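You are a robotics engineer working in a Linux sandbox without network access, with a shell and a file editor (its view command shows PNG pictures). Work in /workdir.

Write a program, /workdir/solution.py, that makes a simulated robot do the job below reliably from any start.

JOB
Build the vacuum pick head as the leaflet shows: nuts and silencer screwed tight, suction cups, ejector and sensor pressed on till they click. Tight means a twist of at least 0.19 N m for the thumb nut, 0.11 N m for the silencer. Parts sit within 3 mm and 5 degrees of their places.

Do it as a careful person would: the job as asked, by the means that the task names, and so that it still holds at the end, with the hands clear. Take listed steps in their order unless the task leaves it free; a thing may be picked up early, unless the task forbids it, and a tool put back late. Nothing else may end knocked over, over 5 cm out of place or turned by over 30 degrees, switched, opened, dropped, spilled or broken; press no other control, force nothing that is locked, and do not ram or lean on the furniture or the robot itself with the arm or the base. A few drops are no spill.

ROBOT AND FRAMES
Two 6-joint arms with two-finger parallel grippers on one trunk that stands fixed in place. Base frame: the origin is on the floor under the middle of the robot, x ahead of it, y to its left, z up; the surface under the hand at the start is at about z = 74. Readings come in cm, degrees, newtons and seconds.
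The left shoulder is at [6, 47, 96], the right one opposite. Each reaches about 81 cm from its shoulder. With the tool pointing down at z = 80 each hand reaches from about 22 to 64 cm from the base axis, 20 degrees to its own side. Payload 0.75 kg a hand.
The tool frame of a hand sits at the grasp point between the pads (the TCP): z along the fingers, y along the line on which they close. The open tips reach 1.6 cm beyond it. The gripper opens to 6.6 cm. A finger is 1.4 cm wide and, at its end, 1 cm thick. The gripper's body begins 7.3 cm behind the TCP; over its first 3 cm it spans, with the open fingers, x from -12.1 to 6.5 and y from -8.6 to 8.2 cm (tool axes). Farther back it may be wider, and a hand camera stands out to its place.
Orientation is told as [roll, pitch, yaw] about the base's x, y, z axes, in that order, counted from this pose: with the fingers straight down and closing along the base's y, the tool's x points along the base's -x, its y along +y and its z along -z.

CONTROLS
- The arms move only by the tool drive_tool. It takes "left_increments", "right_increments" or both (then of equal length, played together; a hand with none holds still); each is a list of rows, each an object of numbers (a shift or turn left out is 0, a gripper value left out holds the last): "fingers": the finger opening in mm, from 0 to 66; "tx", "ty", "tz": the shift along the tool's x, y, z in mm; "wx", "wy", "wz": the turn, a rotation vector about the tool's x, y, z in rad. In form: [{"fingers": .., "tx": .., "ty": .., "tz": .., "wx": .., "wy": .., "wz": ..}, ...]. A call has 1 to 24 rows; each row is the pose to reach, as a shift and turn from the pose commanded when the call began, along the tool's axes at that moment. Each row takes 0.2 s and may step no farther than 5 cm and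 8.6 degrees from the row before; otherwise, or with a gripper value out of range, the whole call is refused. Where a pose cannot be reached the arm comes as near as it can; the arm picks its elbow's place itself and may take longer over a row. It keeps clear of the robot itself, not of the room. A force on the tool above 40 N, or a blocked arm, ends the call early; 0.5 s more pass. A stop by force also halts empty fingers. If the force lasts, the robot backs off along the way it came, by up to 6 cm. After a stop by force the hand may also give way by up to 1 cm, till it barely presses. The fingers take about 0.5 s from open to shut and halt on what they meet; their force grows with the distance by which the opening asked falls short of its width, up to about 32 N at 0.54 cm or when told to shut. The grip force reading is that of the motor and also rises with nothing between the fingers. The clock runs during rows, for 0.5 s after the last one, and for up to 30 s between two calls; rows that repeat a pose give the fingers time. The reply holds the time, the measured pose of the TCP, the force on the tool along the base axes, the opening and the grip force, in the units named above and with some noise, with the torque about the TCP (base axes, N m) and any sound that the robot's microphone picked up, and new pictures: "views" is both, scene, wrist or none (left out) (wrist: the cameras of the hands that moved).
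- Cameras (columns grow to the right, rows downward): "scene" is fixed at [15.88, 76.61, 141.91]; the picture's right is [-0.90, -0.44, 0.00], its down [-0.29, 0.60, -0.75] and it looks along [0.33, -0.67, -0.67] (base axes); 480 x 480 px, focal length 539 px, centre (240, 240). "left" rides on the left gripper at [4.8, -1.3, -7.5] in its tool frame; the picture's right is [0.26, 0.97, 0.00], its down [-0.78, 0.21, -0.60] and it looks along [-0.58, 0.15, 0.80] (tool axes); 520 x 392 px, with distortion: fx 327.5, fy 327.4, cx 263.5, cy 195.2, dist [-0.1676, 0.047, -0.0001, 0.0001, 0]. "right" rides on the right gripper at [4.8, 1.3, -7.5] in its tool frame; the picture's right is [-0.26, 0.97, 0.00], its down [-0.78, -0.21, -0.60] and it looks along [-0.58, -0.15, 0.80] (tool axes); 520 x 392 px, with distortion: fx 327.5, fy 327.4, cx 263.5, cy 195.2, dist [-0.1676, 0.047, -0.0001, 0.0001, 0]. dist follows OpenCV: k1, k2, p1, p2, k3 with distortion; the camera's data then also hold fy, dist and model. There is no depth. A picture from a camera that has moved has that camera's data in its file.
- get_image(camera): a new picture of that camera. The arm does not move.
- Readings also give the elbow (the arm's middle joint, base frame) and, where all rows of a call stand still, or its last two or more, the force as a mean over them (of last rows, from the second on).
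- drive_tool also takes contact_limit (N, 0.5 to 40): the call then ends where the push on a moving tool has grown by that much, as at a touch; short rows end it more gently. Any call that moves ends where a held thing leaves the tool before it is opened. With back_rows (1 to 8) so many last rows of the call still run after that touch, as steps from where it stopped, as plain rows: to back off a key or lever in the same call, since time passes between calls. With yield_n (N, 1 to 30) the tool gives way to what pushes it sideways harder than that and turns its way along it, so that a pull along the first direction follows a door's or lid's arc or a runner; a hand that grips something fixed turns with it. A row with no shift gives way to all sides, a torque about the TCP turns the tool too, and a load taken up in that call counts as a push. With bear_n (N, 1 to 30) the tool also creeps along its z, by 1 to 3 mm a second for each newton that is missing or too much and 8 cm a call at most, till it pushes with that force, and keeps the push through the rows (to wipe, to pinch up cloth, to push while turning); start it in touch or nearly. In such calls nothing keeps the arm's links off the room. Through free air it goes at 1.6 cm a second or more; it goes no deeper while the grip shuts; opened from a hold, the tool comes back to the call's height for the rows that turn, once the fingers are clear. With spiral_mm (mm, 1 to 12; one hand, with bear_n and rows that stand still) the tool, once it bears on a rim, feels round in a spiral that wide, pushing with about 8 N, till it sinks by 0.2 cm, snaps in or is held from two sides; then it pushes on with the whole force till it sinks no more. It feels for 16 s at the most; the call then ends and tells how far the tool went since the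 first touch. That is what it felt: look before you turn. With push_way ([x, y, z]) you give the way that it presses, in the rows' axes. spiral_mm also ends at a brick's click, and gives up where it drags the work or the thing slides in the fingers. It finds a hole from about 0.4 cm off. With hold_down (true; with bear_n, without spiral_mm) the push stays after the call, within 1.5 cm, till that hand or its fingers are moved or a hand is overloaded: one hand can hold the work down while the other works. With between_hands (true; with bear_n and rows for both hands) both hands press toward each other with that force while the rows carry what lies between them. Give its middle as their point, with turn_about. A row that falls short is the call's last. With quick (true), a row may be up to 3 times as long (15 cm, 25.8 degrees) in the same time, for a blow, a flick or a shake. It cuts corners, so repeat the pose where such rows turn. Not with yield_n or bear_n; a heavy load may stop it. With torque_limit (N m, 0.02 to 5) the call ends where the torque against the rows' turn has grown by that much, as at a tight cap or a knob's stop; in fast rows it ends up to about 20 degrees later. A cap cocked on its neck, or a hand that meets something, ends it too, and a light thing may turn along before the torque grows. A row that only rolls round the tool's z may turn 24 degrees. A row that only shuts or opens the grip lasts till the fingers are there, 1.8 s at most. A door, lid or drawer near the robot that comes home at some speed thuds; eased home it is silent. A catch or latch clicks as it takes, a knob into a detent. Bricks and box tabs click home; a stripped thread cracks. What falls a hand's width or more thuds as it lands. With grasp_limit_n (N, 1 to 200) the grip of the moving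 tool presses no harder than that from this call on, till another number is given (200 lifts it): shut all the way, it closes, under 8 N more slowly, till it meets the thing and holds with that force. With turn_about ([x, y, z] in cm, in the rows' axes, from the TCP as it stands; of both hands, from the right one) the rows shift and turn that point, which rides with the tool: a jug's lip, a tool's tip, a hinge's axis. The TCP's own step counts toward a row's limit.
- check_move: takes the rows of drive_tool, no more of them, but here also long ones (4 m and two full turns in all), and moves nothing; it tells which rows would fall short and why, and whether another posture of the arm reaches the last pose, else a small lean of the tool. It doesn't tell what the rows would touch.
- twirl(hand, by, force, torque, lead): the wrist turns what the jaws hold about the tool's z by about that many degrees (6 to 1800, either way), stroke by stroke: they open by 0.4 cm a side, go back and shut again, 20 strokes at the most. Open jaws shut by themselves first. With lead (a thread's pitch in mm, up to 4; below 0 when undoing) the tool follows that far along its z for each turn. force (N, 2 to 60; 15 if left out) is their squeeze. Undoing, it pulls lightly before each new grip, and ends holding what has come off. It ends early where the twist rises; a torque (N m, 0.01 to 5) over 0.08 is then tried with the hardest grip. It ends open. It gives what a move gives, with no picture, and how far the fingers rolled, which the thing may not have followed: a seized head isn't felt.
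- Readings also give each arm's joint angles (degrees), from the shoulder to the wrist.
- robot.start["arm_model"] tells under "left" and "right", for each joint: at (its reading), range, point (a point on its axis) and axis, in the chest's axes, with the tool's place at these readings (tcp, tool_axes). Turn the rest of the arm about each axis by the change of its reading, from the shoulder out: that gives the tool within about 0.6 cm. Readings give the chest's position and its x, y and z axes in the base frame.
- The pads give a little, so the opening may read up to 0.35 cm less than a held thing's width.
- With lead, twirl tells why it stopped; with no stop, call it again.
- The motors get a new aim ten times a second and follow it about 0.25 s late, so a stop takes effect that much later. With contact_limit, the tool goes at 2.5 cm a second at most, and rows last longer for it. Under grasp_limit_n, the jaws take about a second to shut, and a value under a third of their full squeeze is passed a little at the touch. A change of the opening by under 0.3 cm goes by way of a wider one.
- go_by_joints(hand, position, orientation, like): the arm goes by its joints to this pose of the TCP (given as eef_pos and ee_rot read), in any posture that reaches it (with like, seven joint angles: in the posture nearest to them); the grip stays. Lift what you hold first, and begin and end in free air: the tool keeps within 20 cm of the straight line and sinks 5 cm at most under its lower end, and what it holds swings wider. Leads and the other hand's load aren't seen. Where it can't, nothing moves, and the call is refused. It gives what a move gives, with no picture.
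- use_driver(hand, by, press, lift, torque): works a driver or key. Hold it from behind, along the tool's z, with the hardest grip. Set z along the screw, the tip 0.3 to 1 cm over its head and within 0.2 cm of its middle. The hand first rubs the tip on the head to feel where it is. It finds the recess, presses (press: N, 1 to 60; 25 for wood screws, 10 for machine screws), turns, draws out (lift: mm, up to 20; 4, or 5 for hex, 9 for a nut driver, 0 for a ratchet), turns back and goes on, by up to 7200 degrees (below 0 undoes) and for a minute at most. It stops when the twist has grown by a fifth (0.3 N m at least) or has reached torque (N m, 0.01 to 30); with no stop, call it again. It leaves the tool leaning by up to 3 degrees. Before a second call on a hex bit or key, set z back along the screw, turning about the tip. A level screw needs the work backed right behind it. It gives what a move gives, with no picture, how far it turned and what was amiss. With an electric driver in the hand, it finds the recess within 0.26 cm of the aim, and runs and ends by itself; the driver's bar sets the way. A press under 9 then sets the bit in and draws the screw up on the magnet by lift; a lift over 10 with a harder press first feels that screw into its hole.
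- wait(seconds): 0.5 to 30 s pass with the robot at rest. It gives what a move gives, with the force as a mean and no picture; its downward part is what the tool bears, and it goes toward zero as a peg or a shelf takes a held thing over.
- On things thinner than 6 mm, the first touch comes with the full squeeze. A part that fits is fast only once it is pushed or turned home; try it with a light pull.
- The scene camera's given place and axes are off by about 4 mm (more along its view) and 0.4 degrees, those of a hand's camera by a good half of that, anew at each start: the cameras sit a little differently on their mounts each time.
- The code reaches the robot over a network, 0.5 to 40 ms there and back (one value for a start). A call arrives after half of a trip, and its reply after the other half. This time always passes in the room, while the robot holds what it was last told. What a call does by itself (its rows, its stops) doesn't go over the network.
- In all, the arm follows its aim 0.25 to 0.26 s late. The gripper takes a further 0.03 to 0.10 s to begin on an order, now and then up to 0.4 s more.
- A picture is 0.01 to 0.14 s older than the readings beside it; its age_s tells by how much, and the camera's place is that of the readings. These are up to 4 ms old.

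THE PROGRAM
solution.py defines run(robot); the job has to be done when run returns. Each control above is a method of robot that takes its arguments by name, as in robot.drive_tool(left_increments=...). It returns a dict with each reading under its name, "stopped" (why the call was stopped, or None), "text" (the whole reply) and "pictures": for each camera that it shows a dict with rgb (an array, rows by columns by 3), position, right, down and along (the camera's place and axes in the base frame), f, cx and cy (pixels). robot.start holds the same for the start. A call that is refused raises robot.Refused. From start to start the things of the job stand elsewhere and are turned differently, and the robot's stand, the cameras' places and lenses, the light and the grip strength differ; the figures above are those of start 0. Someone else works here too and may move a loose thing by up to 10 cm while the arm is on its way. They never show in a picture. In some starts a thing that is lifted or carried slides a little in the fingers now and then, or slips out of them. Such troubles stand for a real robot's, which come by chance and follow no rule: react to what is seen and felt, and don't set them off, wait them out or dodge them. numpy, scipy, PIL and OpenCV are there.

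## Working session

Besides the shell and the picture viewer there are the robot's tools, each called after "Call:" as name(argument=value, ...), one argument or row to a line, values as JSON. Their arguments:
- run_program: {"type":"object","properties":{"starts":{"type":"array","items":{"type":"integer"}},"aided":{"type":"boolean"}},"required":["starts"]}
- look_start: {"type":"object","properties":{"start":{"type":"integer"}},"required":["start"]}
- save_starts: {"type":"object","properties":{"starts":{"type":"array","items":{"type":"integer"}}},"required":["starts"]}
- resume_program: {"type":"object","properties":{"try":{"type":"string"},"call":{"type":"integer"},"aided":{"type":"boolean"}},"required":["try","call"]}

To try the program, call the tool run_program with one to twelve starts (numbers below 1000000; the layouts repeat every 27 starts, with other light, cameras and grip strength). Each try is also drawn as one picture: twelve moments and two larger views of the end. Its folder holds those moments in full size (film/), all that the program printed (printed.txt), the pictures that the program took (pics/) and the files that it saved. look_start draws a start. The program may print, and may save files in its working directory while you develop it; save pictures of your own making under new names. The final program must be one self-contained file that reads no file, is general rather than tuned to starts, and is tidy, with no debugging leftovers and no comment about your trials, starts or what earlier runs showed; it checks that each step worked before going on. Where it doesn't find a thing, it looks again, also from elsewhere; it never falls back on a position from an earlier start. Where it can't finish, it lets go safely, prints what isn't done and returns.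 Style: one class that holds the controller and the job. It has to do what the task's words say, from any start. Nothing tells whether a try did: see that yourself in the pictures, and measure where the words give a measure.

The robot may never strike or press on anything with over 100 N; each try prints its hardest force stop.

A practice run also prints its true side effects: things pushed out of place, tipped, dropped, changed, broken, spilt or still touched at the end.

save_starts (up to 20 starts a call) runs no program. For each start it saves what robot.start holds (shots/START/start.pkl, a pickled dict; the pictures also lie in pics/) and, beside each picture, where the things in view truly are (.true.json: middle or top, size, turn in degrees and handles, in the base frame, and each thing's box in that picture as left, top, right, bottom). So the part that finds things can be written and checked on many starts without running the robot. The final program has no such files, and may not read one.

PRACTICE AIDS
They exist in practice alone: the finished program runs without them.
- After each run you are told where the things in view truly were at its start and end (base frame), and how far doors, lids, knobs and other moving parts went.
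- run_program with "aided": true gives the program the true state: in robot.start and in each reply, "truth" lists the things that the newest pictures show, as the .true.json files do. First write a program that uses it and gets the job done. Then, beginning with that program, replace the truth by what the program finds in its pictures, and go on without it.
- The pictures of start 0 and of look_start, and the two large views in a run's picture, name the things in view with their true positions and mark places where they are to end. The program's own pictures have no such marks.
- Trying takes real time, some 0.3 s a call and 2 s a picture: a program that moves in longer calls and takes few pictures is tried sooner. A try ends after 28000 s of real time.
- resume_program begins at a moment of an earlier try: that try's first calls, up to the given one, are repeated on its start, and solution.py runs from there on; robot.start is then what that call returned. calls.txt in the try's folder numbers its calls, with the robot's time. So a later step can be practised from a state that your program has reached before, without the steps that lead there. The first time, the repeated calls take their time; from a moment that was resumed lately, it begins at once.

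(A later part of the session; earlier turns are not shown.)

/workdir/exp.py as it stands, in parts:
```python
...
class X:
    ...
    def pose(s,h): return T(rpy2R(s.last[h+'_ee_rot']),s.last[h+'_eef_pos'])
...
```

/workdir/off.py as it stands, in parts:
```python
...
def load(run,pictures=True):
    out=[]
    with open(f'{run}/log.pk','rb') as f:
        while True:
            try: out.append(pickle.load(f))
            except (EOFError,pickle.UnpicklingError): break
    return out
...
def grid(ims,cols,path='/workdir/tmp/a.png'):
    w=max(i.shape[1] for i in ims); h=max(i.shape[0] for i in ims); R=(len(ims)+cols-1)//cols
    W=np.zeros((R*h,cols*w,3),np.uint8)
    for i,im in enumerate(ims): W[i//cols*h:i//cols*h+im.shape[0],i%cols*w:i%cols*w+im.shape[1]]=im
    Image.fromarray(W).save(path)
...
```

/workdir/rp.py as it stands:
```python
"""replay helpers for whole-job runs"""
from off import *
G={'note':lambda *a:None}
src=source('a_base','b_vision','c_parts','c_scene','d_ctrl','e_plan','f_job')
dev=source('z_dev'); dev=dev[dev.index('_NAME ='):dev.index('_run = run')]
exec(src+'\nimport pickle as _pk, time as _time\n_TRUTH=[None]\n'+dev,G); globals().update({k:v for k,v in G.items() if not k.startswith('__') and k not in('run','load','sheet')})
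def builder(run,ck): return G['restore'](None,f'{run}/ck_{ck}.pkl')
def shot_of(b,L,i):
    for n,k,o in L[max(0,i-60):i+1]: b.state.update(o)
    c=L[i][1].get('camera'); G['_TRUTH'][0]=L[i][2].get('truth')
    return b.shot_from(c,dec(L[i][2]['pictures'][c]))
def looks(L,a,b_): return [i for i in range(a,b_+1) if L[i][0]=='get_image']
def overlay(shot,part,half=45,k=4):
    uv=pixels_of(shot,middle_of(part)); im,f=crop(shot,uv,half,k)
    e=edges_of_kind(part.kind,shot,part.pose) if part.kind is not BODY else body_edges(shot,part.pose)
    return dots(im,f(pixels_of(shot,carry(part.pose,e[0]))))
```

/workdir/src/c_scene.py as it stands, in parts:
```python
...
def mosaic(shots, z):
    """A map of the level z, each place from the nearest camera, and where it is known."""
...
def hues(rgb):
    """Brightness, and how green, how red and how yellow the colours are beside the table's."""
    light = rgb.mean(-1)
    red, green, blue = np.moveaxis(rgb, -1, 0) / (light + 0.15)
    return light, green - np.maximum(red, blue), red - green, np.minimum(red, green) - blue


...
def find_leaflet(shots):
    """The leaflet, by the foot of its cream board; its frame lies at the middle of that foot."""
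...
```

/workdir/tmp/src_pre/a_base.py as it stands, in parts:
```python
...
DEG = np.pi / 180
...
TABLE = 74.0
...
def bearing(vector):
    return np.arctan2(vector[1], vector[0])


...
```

Call:
run_program(
  starts=[141,150,152,157,177,228,229,230],
  aided=true,
)

```text
start 141: the program ran to its end; ended at 1860 s after 1112 calls; force stops 0; side effects: none; picture: runs/036_start141/film.png
truly, at the start (base frame, cm): pick head body middle [40.3, -6.0, 76.4], turned -110.0 degrees; brass stem middle [40.1, 17.5, 76.6], turned -78.0 degrees; brass stem middle [32.4, 25.3, 76.6], turned 115.0 degrees; brass stem middle [30.8, 18.1, 76.6], turned 72.0 degrees; brass stem middle [54.3, 3.4, 76.6], turned 110.0 degrees; retaining strip middle [58.5, -32.1, 75.5], turned -100.0 degrees; thumb nut middle [42.8, -39.4, 75.3], turned 162.0 degrees; thumb nut middle [74.9, -30.9, 74.7], turned -158.0 degrees; silencer middle [69.7, -23.9, 76.2], turned -22.0 degrees; ejector cartridge middle [52.0, -28.0, 75.6], turned -16.0 degrees; vacuum sensor middle [36.7, -45.2, 75.6], turned -6.0 degrees; suction cup middle [60.9, 41.9, 74.9], turned -46.0 degrees; suction cup middle [58.0, 18.2, 74.9], turned -47.0 degrees; suction cup middle [56.6, -6.5, 74.9], turned -82.0 degrees; suction cup middle [57.9, 8.9, 74.9], turned -23.0 degrees; fitting stand middle [45.5, -32.0, 75.0], turned -90.0 degrees
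truly, at the end (base frame, cm): pick head body middle [39.7, -6.0, 76.4], turned -110.0 degrees; brass stem middle [39.6, 2.0, 78.0], turned -83.0 degrees; brass stem middle [37.9, -2.7, 78.0], turned 140.0 degrees; brass stem middle [36.2, -7.4, 78.0], turned 89.0 degrees; brass stem middle [34.5, -12.1, 78.0], turned 115.0 degrees; retaining strip middle [37.0, -5.1, 77.3], turned -110.0 degrees; thumb nut middle [41.2, 6.7, 78.4], turned -142.0 degrees; thumb nut middle [32.9, -16.7, 78.4], turned -6.0 degrees; silencer middle [42.8, -7.1, 78.0], turned -22.0 degrees; ejector cartridge middle [44.6, -1.9, 76.7], turned 129.0 degrees; vacuum sensor middle [41.0, -12.2, 77.2], turned 70.0 degrees; suction cup middle [37.9, -2.7, 81.0], turned -96.0 degrees; suction cup middle [39.6, 2.0, 81.0], turned -82.0 degrees; suction cup middle [36.2, -7.4, 81.0], turned -71.0 degrees; suction cup middle [34.5, -12.1, 81.0], turned 165.0 degrees; stem stand middle [50.5, 27.0, 74.9], turned -90.0 degrees
Setback: the stem has slipped
Setback: the stem is not where it was
Setback: the nut has slipped
Setback: no nut is to be seen
Setback: the fingers did not close on the part as they should
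Setback: the nut is not where it was
Setback: the cup has slipped
Setback: the cup lay in the body's channel
The pick head is built.

start 150: the program ran to its end; ended at 2401 s after 1474 calls; force stops 0; side effects: none; picture: runs/036_start150/film.png
truly, at the start (base frame, cm): pick head body middle [46.2, 19.2, 76.4], turned -2.0 degrees; brass stem middle [41.8, 43.7, 77.2], turned 9.0 degrees; brass stem middle [61.4, 7.9, 76.6], turned 95.0 degrees; brass stem middle [35.2, 30.3, 76.6], turned 92.0 degrees; brass stem middle [48.0, 39.5, 77.2], turned 160.0 degrees; retaining strip middle [53.6, -11.3, 75.2], turned -96.0 degrees; thumb nut middle [32.4, -34.7, 74.7], turned -31.0 degrees; thumb nut middle [42.8, -35.5, 74.7], turned -149.0 degrees; silencer middle [27.3, -18.1, 76.2], turned 43.0 degrees; ejector cartridge middle [38.5, -10.6, 75.6], turned 120.0 degrees; vacuum sensor middle [44.9, 7.6, 75.6], turned -107.0 degrees; suction cup middle [27.4, 48.0, 74.9], turned -166.0 degrees; suction cup middle [29.0, 35.1, 74.9], turned 88.0 degrees; suction cup middle [54.3, 44.4, 75.1], turned -69.0 degrees; suction cup middle [31.4, 9.1, 74.9], turned 179.0 degrees; stem stand middle [48.2, 39.5, 74.9], turned -71.0 degrees
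truly, at the end (base frame, cm): pick head body middle [41.1, 22.8, 76.4], turned -2.0 degrees; brass stem middle [33.5, 20.2, 78.0], turned -38.0 degrees; brass stem middle [43.5, 19.8, 78.0], turned 34.0 degrees; brass stem middle [48.5, 19.7, 78.0], turned -89.0 degrees; brass stem middle [38.5, 20.0, 78.0], turned 125.0 degrees; retaining strip middle [41.1, 19.9, 77.3], turned -2.0 degrees; thumb nut middle [28.6, 20.3, 78.4], turned -76.0 degrees; thumb nut middle [53.4, 19.6, 78.4], turned 162.0 degrees; silencer middle [41.2, 26.0, 78.0], turned 72.0 degrees; ejector cartridge middle [35.7, 26.2, 76.7], turned -46.0 degrees; vacuum sensor middle [46.7, 25.9, 77.2], turned -2.0 degrees; suction cup middle [43.5, 19.8, 81.0], turned 161.0 degrees; suction cup middle [38.5, 20.0, 81.0], turned 177.0 degrees; suction cup middle [43.2, 22.8, 75.7], turned -121.0 degrees; suction cup middle [33.5, 20.2, 81.0], turned -168.0 degrees; stem stand middle [49.4, 39.4, 74.9], turned -67.0 degrees
Setback: the stem has slipped
Setback: no stem is to be seen
Setback: the nut is not where it was
Setback: the nut has slipped
Setback: the nut is not where it was
Setback: the nut is not where it was
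Setback: the nut is not where it was
Setback: the nut is not where it was
Setback: the cup has slipped
Setback: the body's channel cannot be cleared
Setback: the body's channel cannot be cleared
Setback: the body's channel cannot be cleared
Setback: the body's channel cannot be cleared
Setback: the body's channel cannot be cleared
Setback: the body's channel cannot be cleared
Setback: the body's channel cannot be cleared
Setback: the body's channel cannot be cleared
Stopped: a step took too many tries
Not done: cup

start 152: the program ran to its end; ended at 2185 s after 1300 calls; force stops 0; side effects: none; picture: runs/036_start152/film.png
truly, at the start (base frame, cm): pick head body middle [39.7, -3.7, 76.4], turned -90.0 degrees; brass stem middle [48.0, 45.0, 76.6], turned 159.0 degrees; brass stem middle [28.7, 30.8, 76.6], turned 163.0 degrees; brass stem middle [52.4, 6.7, 76.6], turned 103.0 degrees; brass stem middle [40.0, 22.8, 77.2], turned 111.0 degrees; retaining strip middle [58.3, -42.2, 74.4], turned 47.0 degrees; thumb nut middle [29.3, -12.9, 74.7], turned -36.0 degrees; thumb nut middle [47.5, -23.2, 74.7], turned -29.0 degrees; silencer middle [53.7, -1.7, 76.2], turned 163.0 degrees; ejector cartridge middle [26.3, -40.3, 76.2], turned -148.0 degrees; vacuum sensor middle [37.2, -31.2, 75.4], turned -126.0 degrees; suction cup middle [56.4, 12.4, 74.9], turned -126.0 degrees; suction cup middle [58.8, 3.2, 74.9], turned -23.0 degrees; suction cup middle [29.4, 4.6, 74.9], turned -67.0 degrees; suction cup middle [51.8, -15.1, 74.9], turned -13.0 degrees; stem stand middle [44.6, 27.7, 74.9], turned -94.0 degrees
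truly, at the end (base frame, cm): pick head body middle [39.2, -3.3, 76.4], turned -90.0 degrees; brass stem middle [36.4, -10.9, 78.0], turned -79.0 degrees; brass stem middle [36.3, 4.1, 78.0], turned 146.0 degrees; brass stem middle [36.3, -5.9, 78.0], turned 87.0 degrees; brass stem middle [36.3, -0.9, 78.0], turned 99.0 degrees; retaining strip middle [36.3, -3.5, 77.3], turned 90.0 degrees; thumb nut middle [36.3, -15.8, 78.4], turned 50.0 degrees; thumb nut middle [36.3, 9.0, 78.4], turned -19.0 degrees; silencer middle [42.4, -3.3, 78.0], turned 136.0 degrees; ejector cartridge middle [42.4, 2.1, 76.7], turned 106.0 degrees; vacuum sensor middle [42.4, -8.8, 77.2], turned 90.0 degrees; suction cup middle [36.3, -0.9, 81.0], turned -157.0 degrees; suction cup middle [36.3, -5.9, 81.0], turned 172.0 degrees; suction cup middle [36.3, 4.1, 81.0], turned -69.0 degrees; suction cup middle [36.4, -10.9, 81.0], turned -137.0 degrees; strip rest middle [48.5, -34.5, 74.6], turned -90.0 degrees
Setback: the stem has slipped
Setback: the stem is not where it was
Setback: the nut has slipped
Setback: no nut is to be seen
Setback: the nut is the other way up
Setback: the nut is the other way up
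Setback: the cup has slipped
Setback: the cup lay in the body's channel
Setback: the cup does not go home
The pick head is built.

start 157: the program ran to its end; ended at 1927 s after 1195 calls; force stops 0; side effects: none; picture: runs/036_start157/film.png
truly, at the start (base frame, cm): pick head body middle [39.3, 5.5, 76.4], turned 9.0 degrees; brass stem middle [56.0, 16.7, 76.6], turned 108.0 degrees; brass stem middle [57.7, 7.3, 76.6], turned -5.0 degrees; brass stem middle [34.6, 27.7, 76.6], turned 134.0 degrees; brass stem middle [46.1, -7.9, 76.6], turned 106.0 degrees; retaining strip middle [55.2, -45.3, 75.5], turned 75.0 degrees; thumb nut middle [27.2, -19.4, 74.7], turned -88.0 degrees; thumb nut middle [33.6, -13.8, 74.7], turned -171.0 degrees; silencer middle [29.8, -36.3, 76.2], turned -135.0 degrees; ejector cartridge middle [48.2, -12.9, 75.6], turned -164.0 degrees; vacuum sensor middle [58.1, -18.3, 75.6], turned 35.0 degrees; suction cup middle [26.6, 28.3, 74.9], turned 30.0 degrees; suction cup middle [35.1, 18.2, 74.9], turned -87.0 degrees; suction cup middle [38.5, -10.3, 74.9], turned -149.0 degrees; suction cup middle [30.8, 45.3, 74.9], turned -50.0 degrees; stem stand middle [45.5, 27.0, 74.9], turned -90.0 degrees
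truly, at the end (base frame, cm): pick head body middle [36.7, 2.1, 76.4], turned -36.0 degrees; brass stem middle [37.1, -1.7, 78.0], turned 88.0 degrees; brass stem middle [41.1, -4.6, 78.0], turned -25.0 degrees; brass stem middle [33.0, 1.2, 78.0], turned -151.0 degrees; brass stem middle [29.0, 4.2, 78.0], turned 133.0 degrees; retaining strip middle [35.1, -0.3, 77.3], turned 144.0 degrees; thumb nut middle [45.1, -7.5, 78.4], turned -129.0 degrees; thumb nut middle [25.0, 7.0, 78.4], turned 176.0 degrees; silencer middle [38.6, 4.7, 78.0], turned -79.0 degrees; ejector cartridge middle [34.1, 7.9, 76.6], turned 98.0 degrees; vacuum sensor middle [43.1, 1.5, 77.2], turned 144.0 degrees; suction cup middle [33.0, 1.2, 81.0], turned -6.0 degrees; suction cup middle [29.0, 4.2, 81.0], turned -123.0 degrees; suction cup middle [41.1, -4.6, 81.0], turned 90.0 degrees; suction cup middle [37.1, -1.7, 81.0], turned 139.0 degrees; stem stand middle [45.5, 27.0, 74.9], turned -90.0 degrees
Setback: the stem has slipped
Setback: the nut has slipped
Setback: the nut lay in the body's channel
Setback: the cup has slipped
Setback: the cup lay in the body's channel
Setback: the cup is not where it was
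Setback: the cup is not where it was
The pick head is built.

start 177: the program ran to its end; ended at 2314 s after 1481 calls; force stops 0; side effects: none; picture: runs/036_start177/film.png
truly, at the start (base frame, cm): pick head body middle [46.2, 19.2, 76.4], turned -2.0 degrees; brass stem middle [41.8, 43.7, 77.2], turned 9.0 degrees; brass stem middle [61.4, 7.8, 76.6], turned 95.0 degrees; brass stem middle [35.3, 30.3, 76.6], turned 92.0 degrees; brass stem middle [48.0, 39.4, 77.2], turned 160.0 degrees; retaining strip middle [53.6, -11.3, 75.2], turned -97.0 degrees; thumb nut middle [32.4, -34.7, 74.7], turned -31.0 degrees; thumb nut middle [42.8, -35.5, 74.7], turned -149.0 degrees; silencer middle [27.3, -18.1, 76.2], turned 43.0 degrees; ejector cartridge middle [38.5, -10.6, 75.6], turned 119.0 degrees; vacuum sensor middle [44.9, 7.6, 75.6], turned -107.0 degrees; suction cup middle [27.4, 48.0, 74.9], turned -166.0 degrees; suction cup middle [29.0, 35.1, 74.9], turned 88.0 degrees; suction cup middle [54.3, 44.4, 75.1], turned -69.0 degrees; suction cup middle [31.4, 9.0, 74.9], turned 179.0 degrees; stem stand middle [48.2, 39.5, 74.9], turned -71.0 degrees
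truly, at the end (base frame, cm): pick head body middle [42.2, 22.0, 76.4], turned -2.0 degrees; brass stem middle [34.7, 19.4, 78.0], turned -38.0 degrees; brass stem middle [44.6, 19.1, 78.0], turned 19.0 degrees; brass stem middle [49.6, 18.9, 78.0], turned -108.0 degrees; brass stem middle [39.6, 19.2, 78.0], turned 128.0 degrees; retaining strip middle [42.2, 19.1, 77.3], turned 178.0 degrees; thumb nut middle [29.8, 19.5, 78.4], turned 149.0 degrees; thumb nut middle [54.5, 18.8, 78.4], turned 47.0 degrees; silencer middle [42.3, 25.2, 78.0], turned 70.0 degrees; ejector cartridge middle [36.8, 25.4, 76.7], turned 167.0 degrees; vacuum sensor middle [47.8, 25.1, 77.2], turned -2.0 degrees; suction cup middle [39.6, 19.2, 81.0], turned 146.0 degrees; suction cup middle [44.6, 19.1, 81.0], turned -168.0 degrees; suction cup middle [49.6, 18.9, 81.0], turned 179.0 degrees; suction cup middle [34.7, 19.4, 81.0], turned -168.0 degrees; fitting stand middle [40.5, -22.0, 75.0], turned -90.0 degrees
Setback: the stem has slipped
Setback: no stem is to be seen
Setback: the nut has slipped
Setback: the nut is not where it was
Setback: the nut is not where it was
Setback: the nut is not where it was
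Setback: no nut is to be seen
Setback: the nut is not where it was
Setback: the nut is not where it was
Setback: the nut has not stayed on its seat
Setback: the ejector is not where it was
Setback: the cup has slipped
Setback: the cup does not go home
The pick head is built.

start 228: the program ran to its end; ended at 2912 s after 1587 calls; force stops 0; side effects: none; picture: runs/036_start228/film.png
truly, at the start (base frame, cm): pick head body middle [43.6, -10.0, 76.4], turned 176.0 degrees; brass stem middle [33.4, 18.8, 76.6], turned 36.0 degrees; brass stem middle [56.8, 6.6, 76.6], turned -11.0 degrees; brass stem middle [42.8, 2.5, 76.6], turned 161.0 degrees; brass stem middle [51.2, 37.1, 76.6], turned 94.0 degrees; retaining strip middle [62.8, -41.9, 75.0], turned -97.0 degrees; thumb nut middle [35.1, -34.8, 74.7], turned 31.0 degrees; thumb nut middle [32.0, -29.3, 74.7], turned -47.0 degrees; silencer middle [46.1, -43.9, 76.8], turned 55.0 degrees; ejector cartridge middle [60.1, -22.9, 75.6], turned 150.0 degrees; vacuum sensor middle [39.8, -24.3, 75.6], turned 169.0 degrees; suction cup middle [34.7, 27.2, 74.9], turned 176.0 degrees; suction cup middle [64.6, 33.0, 74.9], turned -50.0 degrees; suction cup middle [67.7, 25.8, 74.9], turned 144.0 degrees; suction cup middle [60.9, 12.0, 74.9], turned -160.0 degrees; fitting stand middle [46.9, -37.6, 75.0], turned -84.0 degrees
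truly, at the end (base frame, cm): pick head body middle [41.2, -10.9, 76.4], turned 142.0 degrees; brass stem middle [37.0, -4.0, 78.0], turned 80.0 degrees; brass stem middle [44.8, -10.2, 78.0], turned -66.0 degrees; brass stem middle [40.9, -7.1, 78.0], turned 101.0 degrees; retaining strip middle [42.8, -8.7, 77.3], turned 142.0 degrees; thumb nut middle [33.2, -1.0, 78.4], turned 27.0 degrees; thumb nut middle [52.7, -16.3, 78.4], turned -62.0 degrees; silencer middle [39.2, -13.4, 78.0], turned -82.0 degrees; ejector cartridge middle [43.5, -16.8, 76.6], turned 37.0 degrees; vacuum sensor middle [34.8, -10.0, 77.2], turned 141.0 degrees; suction cup middle [48.8, -13.3, 81.0], turned 169.0 degrees; suction cup middle [64.6, 33.0, 74.9], turned -50.0 degrees; suction cup middle [67.7, 25.8, 74.9], turned 144.0 degrees; suction cup middle [60.9, 12.0, 74.9], turned -160.0 degrees; fitting stand middle [46.9, -37.6, 75.0], turned -84.0 degrees; strip rest middle [58.5, -39.5, 74.6], turned -90.0 degrees
Setback: the stem has slipped
Setback: the nut is not where it was
Setback: the nut is not where it was
Setback: the silencer has slipped
Setback: the silencer is not where it was
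Setback: the silencer is not where it was
Setback: the cup has slipped
Setback: the cup lay in the body's channel
Setback: no cup is to be seen
Setback: no cup is to be seen
Setback: the cup is not where it was
Setback: the cup is not where it was
Setback: the cup is not where it was
Setback: a place cannot be looked at
Setback: a place cannot be looked at
Setback: no cup is to be seen
Setback: the cup is not where it was
Setback: no cup is to be seen
Setback: no cup is to be seen
Setback: a place cannot be looked at
Stopped: a step took too many tries
Not done: cup, cup, cup

start 229: the program ran to its end; ended at 1565 s after 1001 calls; force stops 0; side effects: none; picture: runs/036_start229/film.png
truly, at the start (base frame, cm): pick head body middle [48.7, -7.8, 76.4], turned -91.0 degrees; brass stem middle [40.9, 17.9, 76.6], turned -57.0 degrees; brass stem middle [61.5, 14.9, 76.6], turned -103.0 degrees; brass stem middle [35.0, -13.5, 76.6], turned 49.0 degrees; brass stem middle [41.0, 26.0, 76.6], turned -52.0 degrees; retaining strip middle [61.9, -41.9, 75.4], turned 71.0 degrees; thumb nut middle [58.3, -18.5, 74.7], turned -34.0 degrees; thumb nut middle [34.3, -39.4, 74.7], turned -34.0 degrees; silencer middle [61.1, -10.3, 76.2], turned -94.0 degrees; ejector cartridge middle [35.6, -34.5, 75.6], turned 89.0 degrees; vacuum sensor middle [45.9, -50.6, 75.6], turned 81.0 degrees; suction cup middle [62.1, 21.6, 74.9], turned 83.0 degrees; suction cup middle [35.5, 27.6, 74.9], turned 36.0 degrees; suction cup middle [62.7, 5.0, 74.9], turned 118.0 degrees; suction cup middle [38.3, 36.4, 74.9], turned -82.0 degrees; fitting stand middle [45.5, -37.0, 75.0], turned -90.0 degrees
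truly, at the end (base frame, cm): pick head body middle [44.6, -9.1, 76.4], turned -92.0 degrees; brass stem middle [41.7, -11.5, 78.0], turned -164.0 degrees; brass stem middle [41.8, -6.5, 78.0], turned -139.0 degrees; brass stem middle [42.0, -1.5, 78.0], turned 62.0 degrees; brass stem middle [41.5, -16.5, 78.0], turned -42.0 degrees; retaining strip middle [41.8, -9.0, 77.3], turned 88.0 degrees; thumb nut middle [41.4, -21.4, 78.4], turned -61.0 degrees; thumb nut middle [42.1, 3.4, 78.4], turned -70.0 degrees; silencer middle [47.8, -9.2, 78.0], turned -108.0 degrees; ejector cartridge middle [48.0, -3.7, 76.6], turned -48.0 degrees; vacuum sensor middle [47.7, -14.7, 77.2], turned 88.0 degrees; suction cup middle [41.7, -11.5, 81.0], turned -24.0 degrees; suction cup middle [42.0, -1.5, 81.0], turned -28.0 degrees; suction cup middle [41.5, -16.5, 81.0], turned -80.0 degrees; suction cup middle [41.8, -6.5, 81.0], turned 36.0 degrees; stem stand middle [50.5, 22.0, 74.9], turned -90.0 degrees
Setback: the stem has slipped
Setback: the hand did not get to its place
Setback: the silencer has slipped
Setback: no silencer is to be seen
Setback: the cup has slipped
Setback: the cup lay in the body's channel
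The pick head is built.

start 230: the program ran to its end; ended at 1809 s after 1091 calls; force stops 0; side effects: none; picture: runs/036_start230/film.png
truly, at the start (base frame, cm): pick head body middle [41.4, 7.9, 76.4], turned -90.0 degrees; brass stem middle [49.8, 34.8, 77.3], turned 116.0 degrees; brass stem middle [27.6, 29.3, 76.6], turned -104.0 degrees; brass stem middle [31.3, 22.2, 76.6], turned 107.0 degrees; brass stem middle [44.4, 37.7, 77.2], turned 168.0 degrees; retaining strip middle [73.8, -24.4, 74.4], turned 79.0 degrees; thumb nut middle [51.6, 3.6, 74.7], turned -19.0 degrees; thumb nut middle [34.7, -18.8, 75.3], turned 0.0 degrees; silencer middle [30.7, 13.8, 76.2], turned -33.0 degrees; ejector cartridge middle [34.8, -40.9, 75.6], turned 145.0 degrees; vacuum sensor middle [29.6, -4.3, 75.6], turned 159.0 degrees; suction cup middle [56.5, 17.0, 74.9], turned 50.0 degrees; suction cup middle [56.2, 25.4, 74.9], turned 107.0 degrees; suction cup middle [35.7, 26.3, 74.9], turned -52.0 degrees; suction cup middle [46.6, 48.9, 75.1], turned 178.0 degrees; stem stand middle [46.7, 37.1, 74.9], turned -85.0 degrees
truly, at the end (base frame, cm): pick head body middle [40.8, 8.2, 76.4], turned -90.0 degrees; brass stem middle [38.0, 5.8, 78.0], turned -126.0 degrees; brass stem middle [38.0, 10.8, 78.0], turned -104.0 degrees; brass stem middle [38.1, 15.8, 78.0], turned 106.0 degrees; brass stem middle [37.9, 0.8, 78.0], turned 123.0 degrees; retaining strip middle [38.1, 8.3, 77.3], turned 90.0 degrees; thumb nut middle [38.1, 20.6, 78.4], turned 120.0 degrees; thumb nut middle [37.9, -4.2, 78.4], turned -54.0 degrees; silencer middle [44.1, 8.2, 78.0], turned -14.0 degrees; ejector cartridge middle [44.1, 13.7, 76.6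], turned -161.0 degrees; vacuum sensor middle [44.1, 2.7, 77.2], turned 90.0 degrees; suction cup middle [38.1, 15.8, 81.0], turned 34.0 degrees; suction cup middle [38.0, 10.8, 81.0], turned 91.0 degrees; suction cup middle [38.0, 5.8, 81.0], turned 138.0 degrees; suction cup middle [37.9, 0.8, 81.0], turned -3.0 degrees; stem stand middle [46.6, 37.2, 74.9], turned -86.0 degrees
Setback: the stem has slipped
Setback: the stem is not where it was
Setback: the strip is not where it was
Setback: the nut has slipped
Setback: the nut is not where it was
Setback: the nut is not where it was
Setback: the cup has slipped
Setback: the cup lay in the body's channel
The pick head is built.
```

```bash
cd /workdir && awk '/DROP cup/{f=1} f' runs/036_start228/notes.txt | grep -a -v -E "stroke|sight nut|centre" | cut -c1-260 | head -70
```

```text
[976] DROP cup [-2.6   0.32  9.41]
[977] SOUND ['heard: thud']
[978] SETBACK the cup has slipped 
[1003]   body [-0.   -0.02  0.01] 1116 0.87
[1003] survey lea(67,26,0.0 m0.78) ste(50,22,-0.1 m0.93) fit(46,-38,-0.1 m0.95) str(58,-40,0.1 m0.80) cup(42,-13,0.5 m0.83) nut(75,-6,0.0 m0.57) cup(72,-14,0.8 t67 m0.40) cup(78,-0,-0.0 m0.35) cup(81,3,-0.0 m0.34)
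[1007] inspect cup [ 42.38 -12.83  75.43] cup(42,-13,0.6 m0.88)
[1007] CHANNEL -2.48 -2.48 2.55 0.38 right [  1.39   3.56   2.41 -15.33   3.56   2.41] [ 50.37 -23.24]
[1009]   body [ 0.    0.01 -0.  ] 297 0.85
[1014]   cleared [-15.12   3.57   2.38] [-8.5, -4.0, 1.5]
[1017] SETBACK the cup lay in the body's channel 
[1045]   body [-0.1  -0.01  0.02] 725 0.89
[1045] survey lea(66,33,0.0 m0.75) ste(50,22,-0.0 m0.72) fit(46,-38,-0.1 m0.96) str(58,-40,-0.0 m0.84) cup(54,-21,1.2 t88 m0.81) sil(71,5,0.0 m0.60)
[1050] inspect cup [ 53.69 -21.36  75.19] cup(54,-21,1.1 t89 m0.86)
[1050] SHIFT cup right cost 13.0 lean 82/7 grip [0.   1.24 1.56] -> [36.55  8.   75.12] 0.0
[1052]   sight cup [-0.03 -0.01 -0.01] 1.3 94 0.98
[1060]   sight cup [ 0.01 -0.    0.08] 0.2 105 0.95
[1060]   at grasp [ 0.05  0.08 -0.11] true-est [ 0.6   0.06 -0.08] tilt 88/88
[1061]   shut 2.16 2.3
[1062]   held cup 0.93 86
[1066]   load -0.01 [-0. -0.  0.] 76 75 0.82 (76, 76) H [ 1.34 -0.    1.55] true-est [0.67 0.07 0.07] tilt 89/88
[1070]   placed [-0.01  0.06 -0.12] [36.55  8.   75.12]
[1077] inspect cup [35.59  8.06 75.16] cup(36,8,1.1 t88 m0.84)
[1077] FETCH cup right cost 6.6 lean 52/35 grip [0.   0.99 2.16] -> seat
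[1080]   sight cup [-0.06  0.02  0.03] 0.4 79 1.0
[1083]   sight cup [ 0.01  0.   -0.02] 1.1 84 1.0
[1083]   at grasp [0.09 0.06 0.01] true-est [ 0.68  0.04 -0.05] tilt 88/89
[1084]   shut 2.14 2.3
[1085]   held cup 0.81 58
[1088]   load 0.0 [-0.  0. -0.] 64 65 0.9 (64, 63) H [-1.26  0.    2.06] true-est [ 0.61  0.05 -0.18] tilt 3/1
[1088]   body [ 0.02  0.03 -0.02] 415 0.86
[1092]   peck cup [-0.01  0.06  0.21] -0.46 [ 0.01 -0.02 -0.46] heard: snap TRUE [-0.07 -0.05 -0.65] True
[1092]   pressed 4 0.09 heard: snap
[1097]   body [ 0.15 -0.04 -0.02] 428 0.92
[1097]   sits cup [-0.03 -0.01 -0.01] 1.0 64 true [-7.47 -2.79  7.  ] tilt 0 yaw 27
[1097] CK 10 clock 1810.6 cpu 789
[1097] CHANNEL -5.5 5.5 3.45 0.34 right [  9.37   3.65   2.19 -15.33   3.65   2.19] [ 50.35 -23.29]
[1099]   body [-0.11  0.02  0.02] 492 0.9
[1105]   cleared [-15.13   3.67   2.12] [-8.1, -4.0, 2.4]
[1108] SETBACK no cup is to be seen 
[1136]   body [-0.03 -0.03  0.  ] 997 0.9
[1136] survey lea(66,33,0.0 m0.75) ste(50,22,-0.1 m0.95) fit(46,-38,-0.1 m0.98) str(58,-40,-0.0 m0.83) nut(76,-5,-0.0 m0.58)
[1136] CHANNEL -5.5 5.5 3.45 0.34 right [  9.37   3.65   2.19 -15.33   3.65   2.19] [ 50.31 -23.33]
[1139]   body [-0.    0.03 -0.01] 474 0.88
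[1148]   cleared [-15.07   3.41   2.13] [-8.5, -3.5, 3.1]
[1151] SETBACK no cup is to be seen 
[1179]   body [-0.  0. -0.] 1154 0.92
[1179] survey lea(67,25,0.0 m0.78) ste(50,22,-0.1 m0.99) fit(46,-38,-0.1 m0.96) str(58,-40,0.1 m0.82) nut(75,-6,-0.0 m0.62) cup(72,-14,0.7 t65 m0.37) cup(78,-0,-0.0 m0.36) cup(80,3,-0.0 m0.32)
[1184] inspect cup [ 72.   -14.22  75.15] nut(75,-6,-0.0 m0.62)
[1184] CHANNEL -5.5 5.5 3.45 0.34 right [  9.37   3.65   2.19 -15.33   3.65   2.19] [ 50.29 -23.3 ]
[1187]   body [ 0.09  0.02 -0.01] 492 0.89
[1194]   cleared [-15.11   3.61   2.11] [-6.0, -3.5, 2.4]
[1197] SETBACK the cup is not where it was 
[1225]   body [-0.02 -0.01  0.04] 737 0.9
[1225] survey lea(66,33,0.0 m0.75) ste(50,22,-0.0 m0.74) fit(46,-38,-0.1 m0.96) str(58,-40,-0.0 m0.83) sil(71,5,0.1 m0.55) cup(78,-2,-0.0 m0.30)
[1232] inspect cup [78.25 -1.7  74.92] cup(80,6,1.1 t89 m0.31) cup(78,-2,-0.0 m0.30)
[1232] CHANNEL -5.5 5.5 3.45 0.34 right [  9.37   3.65   2.19 -15.33   3.65   2.19] [ 50.29 -23.31]
[1234]   body [-0.02  0.01 -0.02] 493 0.9
[1241]   cleared [-15.     3.57   2.1 ] [-8.0, -4.5, 2.4]
[1244] SETBACK the cup is not where it was 
[1272]   body [ 0.04 -0.04  0.03] 969 0.89
[1272] survey lea(66,33,0.0 m0.75) ste(50,22,-0.1 m0.95) fit(46,-38,-0.1 m0.97) str(58,-40,-0.0 m0.83) cup(72,-17,1.2 t88 m0.35) cup(78,1,-0.0 m0.30)
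[1277] inspect cup [ 72.32 -16.9   75.19] 
[1277] CHANNEL -5.5 5.5 3.45 0.34 right [  9.37   3.65   2.19 -15.33   3.65   2.19] [ 50.31 -23.34]
[1279]   body [-0.06  0.04 -0.03] 487 0.89
[1285]   cleared [-15.27   3.5    2.23] [-7.5, -3.2, 1.9]
[1288] SETBACK the cup is not where it was 
[1316]   body [ 0.12 -0.05  0.  ] 1118 0.89
[1316] survey lea(66,33,0.0 m0.74) ste(50,22,-0.1 m0.96) fit(46,-38,-0.1 m0.97) str(58,-40,0.1 m0.81) nut(76,-6,0.5 t41 m0.61) cup(79,2,0.0 m0.34) cup(78,-0,-0.0 m0.34)
[1316] CHANNEL -5.5 5.5 3.45 0.34 right [  9.37   3.65   2.19 -15.33   3.65   2.19] [ 50.35 -23.31]
[1319]   body [-0.16  0.02  0.03] 483 0.9
```

View /workdir/runs/036_start228/film.png

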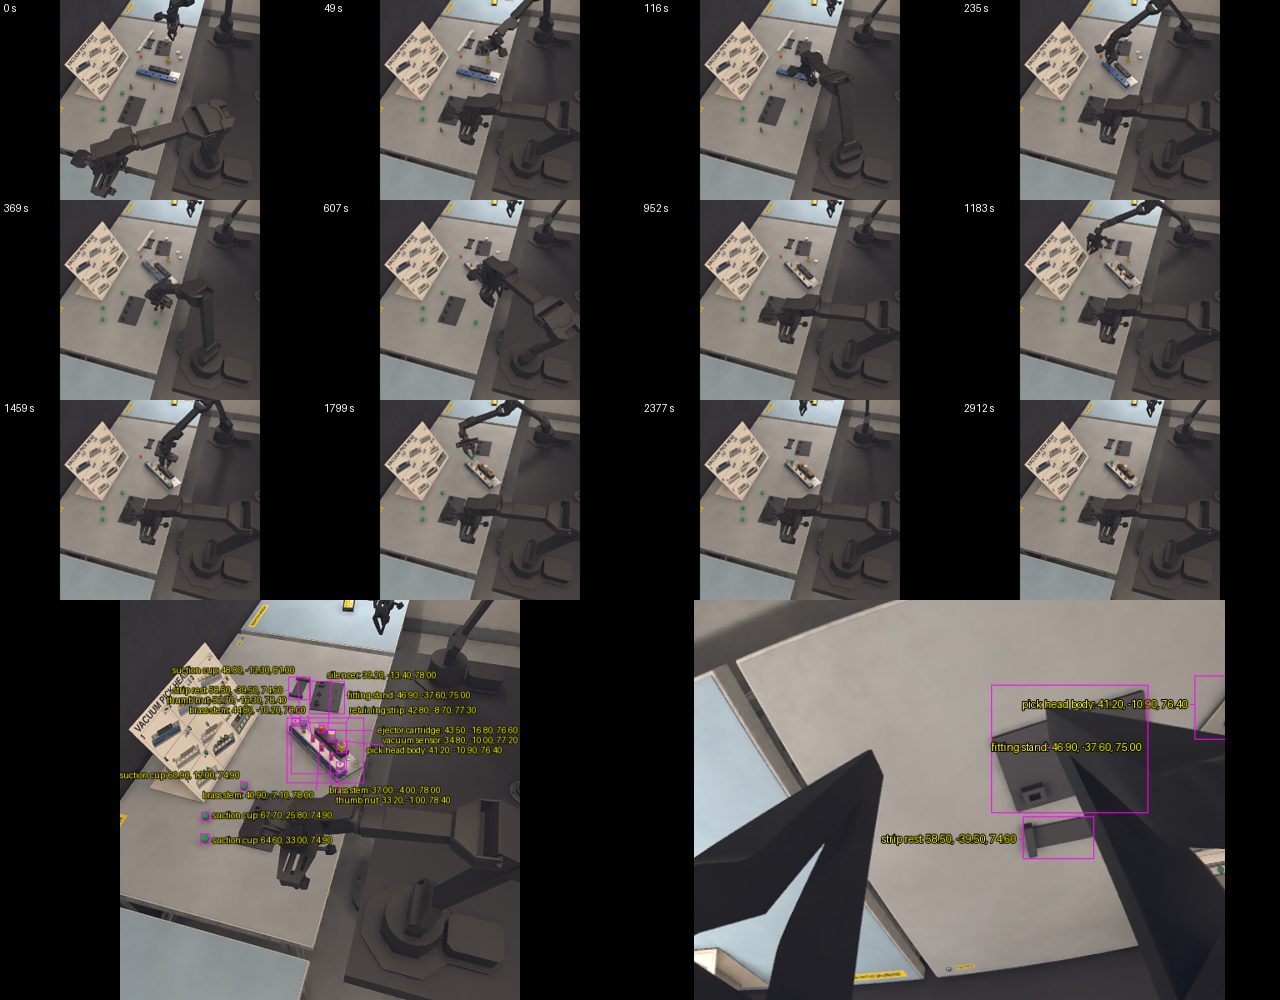

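```bash
cd /workdir && grep -a "survey" runs/036_start228/notes.txt | cut -c1-60; cat > t78.py <<'EOF'
from rp import *
run=sys.argv[1]; L=load(run); b=builder(run,'0'); ims=[]
print(b.grey)
for i in map(int,sys.argv[2:]):
    idx=looks(L,i-26,i)[-12:]; shots=[shot_of(b,L,j) for j in idx]
    rgb,known=mosaic(shots,TABLE); light,_,_,yellow=hues(rgb)
    lf=find_leaflet(shots); print(i,lf.pose[:2,3].round(1),round(bearing(lf.pose[:3,0])/DEG),round(lf.merit,2))
    cream=(light>0.8)&(yellow>0.035)&(yellow<0.3)
    for a in (np.uint8(np.clip(rgb*150,0,255)),np.uint8(np.dstack([np.clip(128+yellow*1500,0,255)]*3)*known[...,None]),np.uint8(np.dstack([cream*255]*3))):
        ims.append(cv2.resize(np.ascontiguousarray(a[::-1,::-1]),None,fx=1.3,fy=1.3))
grid(ims,3)
EOF
python3 t78.py runs/036_start228 67 1003 1045; grep -a -h "survey" runs/0{28,29,30,31,34,35,36}*/notes.txt | grep -a -o "lea([^)]*)" | sed 's/.* m//; s/)//' | sort -n | awk '{a[NR]=$1} END{print NR,a[1],a[int(NR*.02)],a[int(NR*.1)],a[int(NR*.5)],a[NR]}'
```

```text
[70] survey lea(66,33,0.0 m0.75) ste(50,22,-0.1 m0.96) fit(4
[230] survey lea(67,26,0.0 m0.78) ste(50,22,-0.1 m0.93) fit(
[365] survey lea(66,33,0.0 m0.75) ste(50,22,-0.0 m0.79) fit(
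[607] survey lea(66,33,0.0 m0.75) ste(50,22,-0.1 m0.91) fit(
[731] survey lea(67,26,0.0 m0.77) ste(47,-39,-0.1 m0.55) fit
[767] survey lea(66,33,0.0 m0.75) ste(50,22,-0.0 m0.76) fit(
[813] survey lea(66,33,0.0 m0.75) ste(50,22,-0.1 m0.79) fit(
[1003] survey lea(67,26,0.0 m0.78) ste(50,22,-0.1 m0.93) fit
[1045] survey lea(66,33,0.0 m0.75) ste(50,22,-0.0 m0.72) fit
[1136] survey lea(66,33,0.0 m0.75) ste(50,22,-0.1 m0.95) fit
[1179] survey lea(67,25,0.0 m0.78) ste(50,22,-0.1 m0.99) fit
[1225] survey lea(66,33,0.0 m0.75) ste(50,22,-0.0 m0.74) fit
[1272] survey lea(66,33,0.0 m0.75) ste(50,22,-0.1 m0.95) fit
[1316] survey lea(66,33,0.0 m0.74) ste(50,22,-0.1 m0.96) fit
[1358] survey lea(66,33,0.0 m0.75) ste(50,22,-0.0 m0.84) fit
[1399] survey lea(66,33,0.0 m0.75) ste(50,22,-0.1 m0.95) fit
[1439] survey lea(67,26,0.0 m0.77) ste(50,22,-0.1 m0.91) fit
[1485] survey lea(66,33,0.0 m0.75) ste(50,22,-0.0 m0.88) fit
[1529] survey lea(66,33,0.0 m0.75) ste(50,22,-0.1 m0.95) fit
[1569] survey lea(67,26,0.0 m0.76) ste(50,22,-0.1 m0.98) fit
{'scene': array([146.61, 141.46, 132.22]), 'right': array([169.38, 166.25, 159.16]), 'left': array([130.86, 133.35, 131.77])}
67 [55.6 32.8] -89 0.75
1003 [56. 26.] -92 0.78
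1045 [55.6 32.8] -89 0.75
436 0.30 0.59 0.72 0.76 0.85
```

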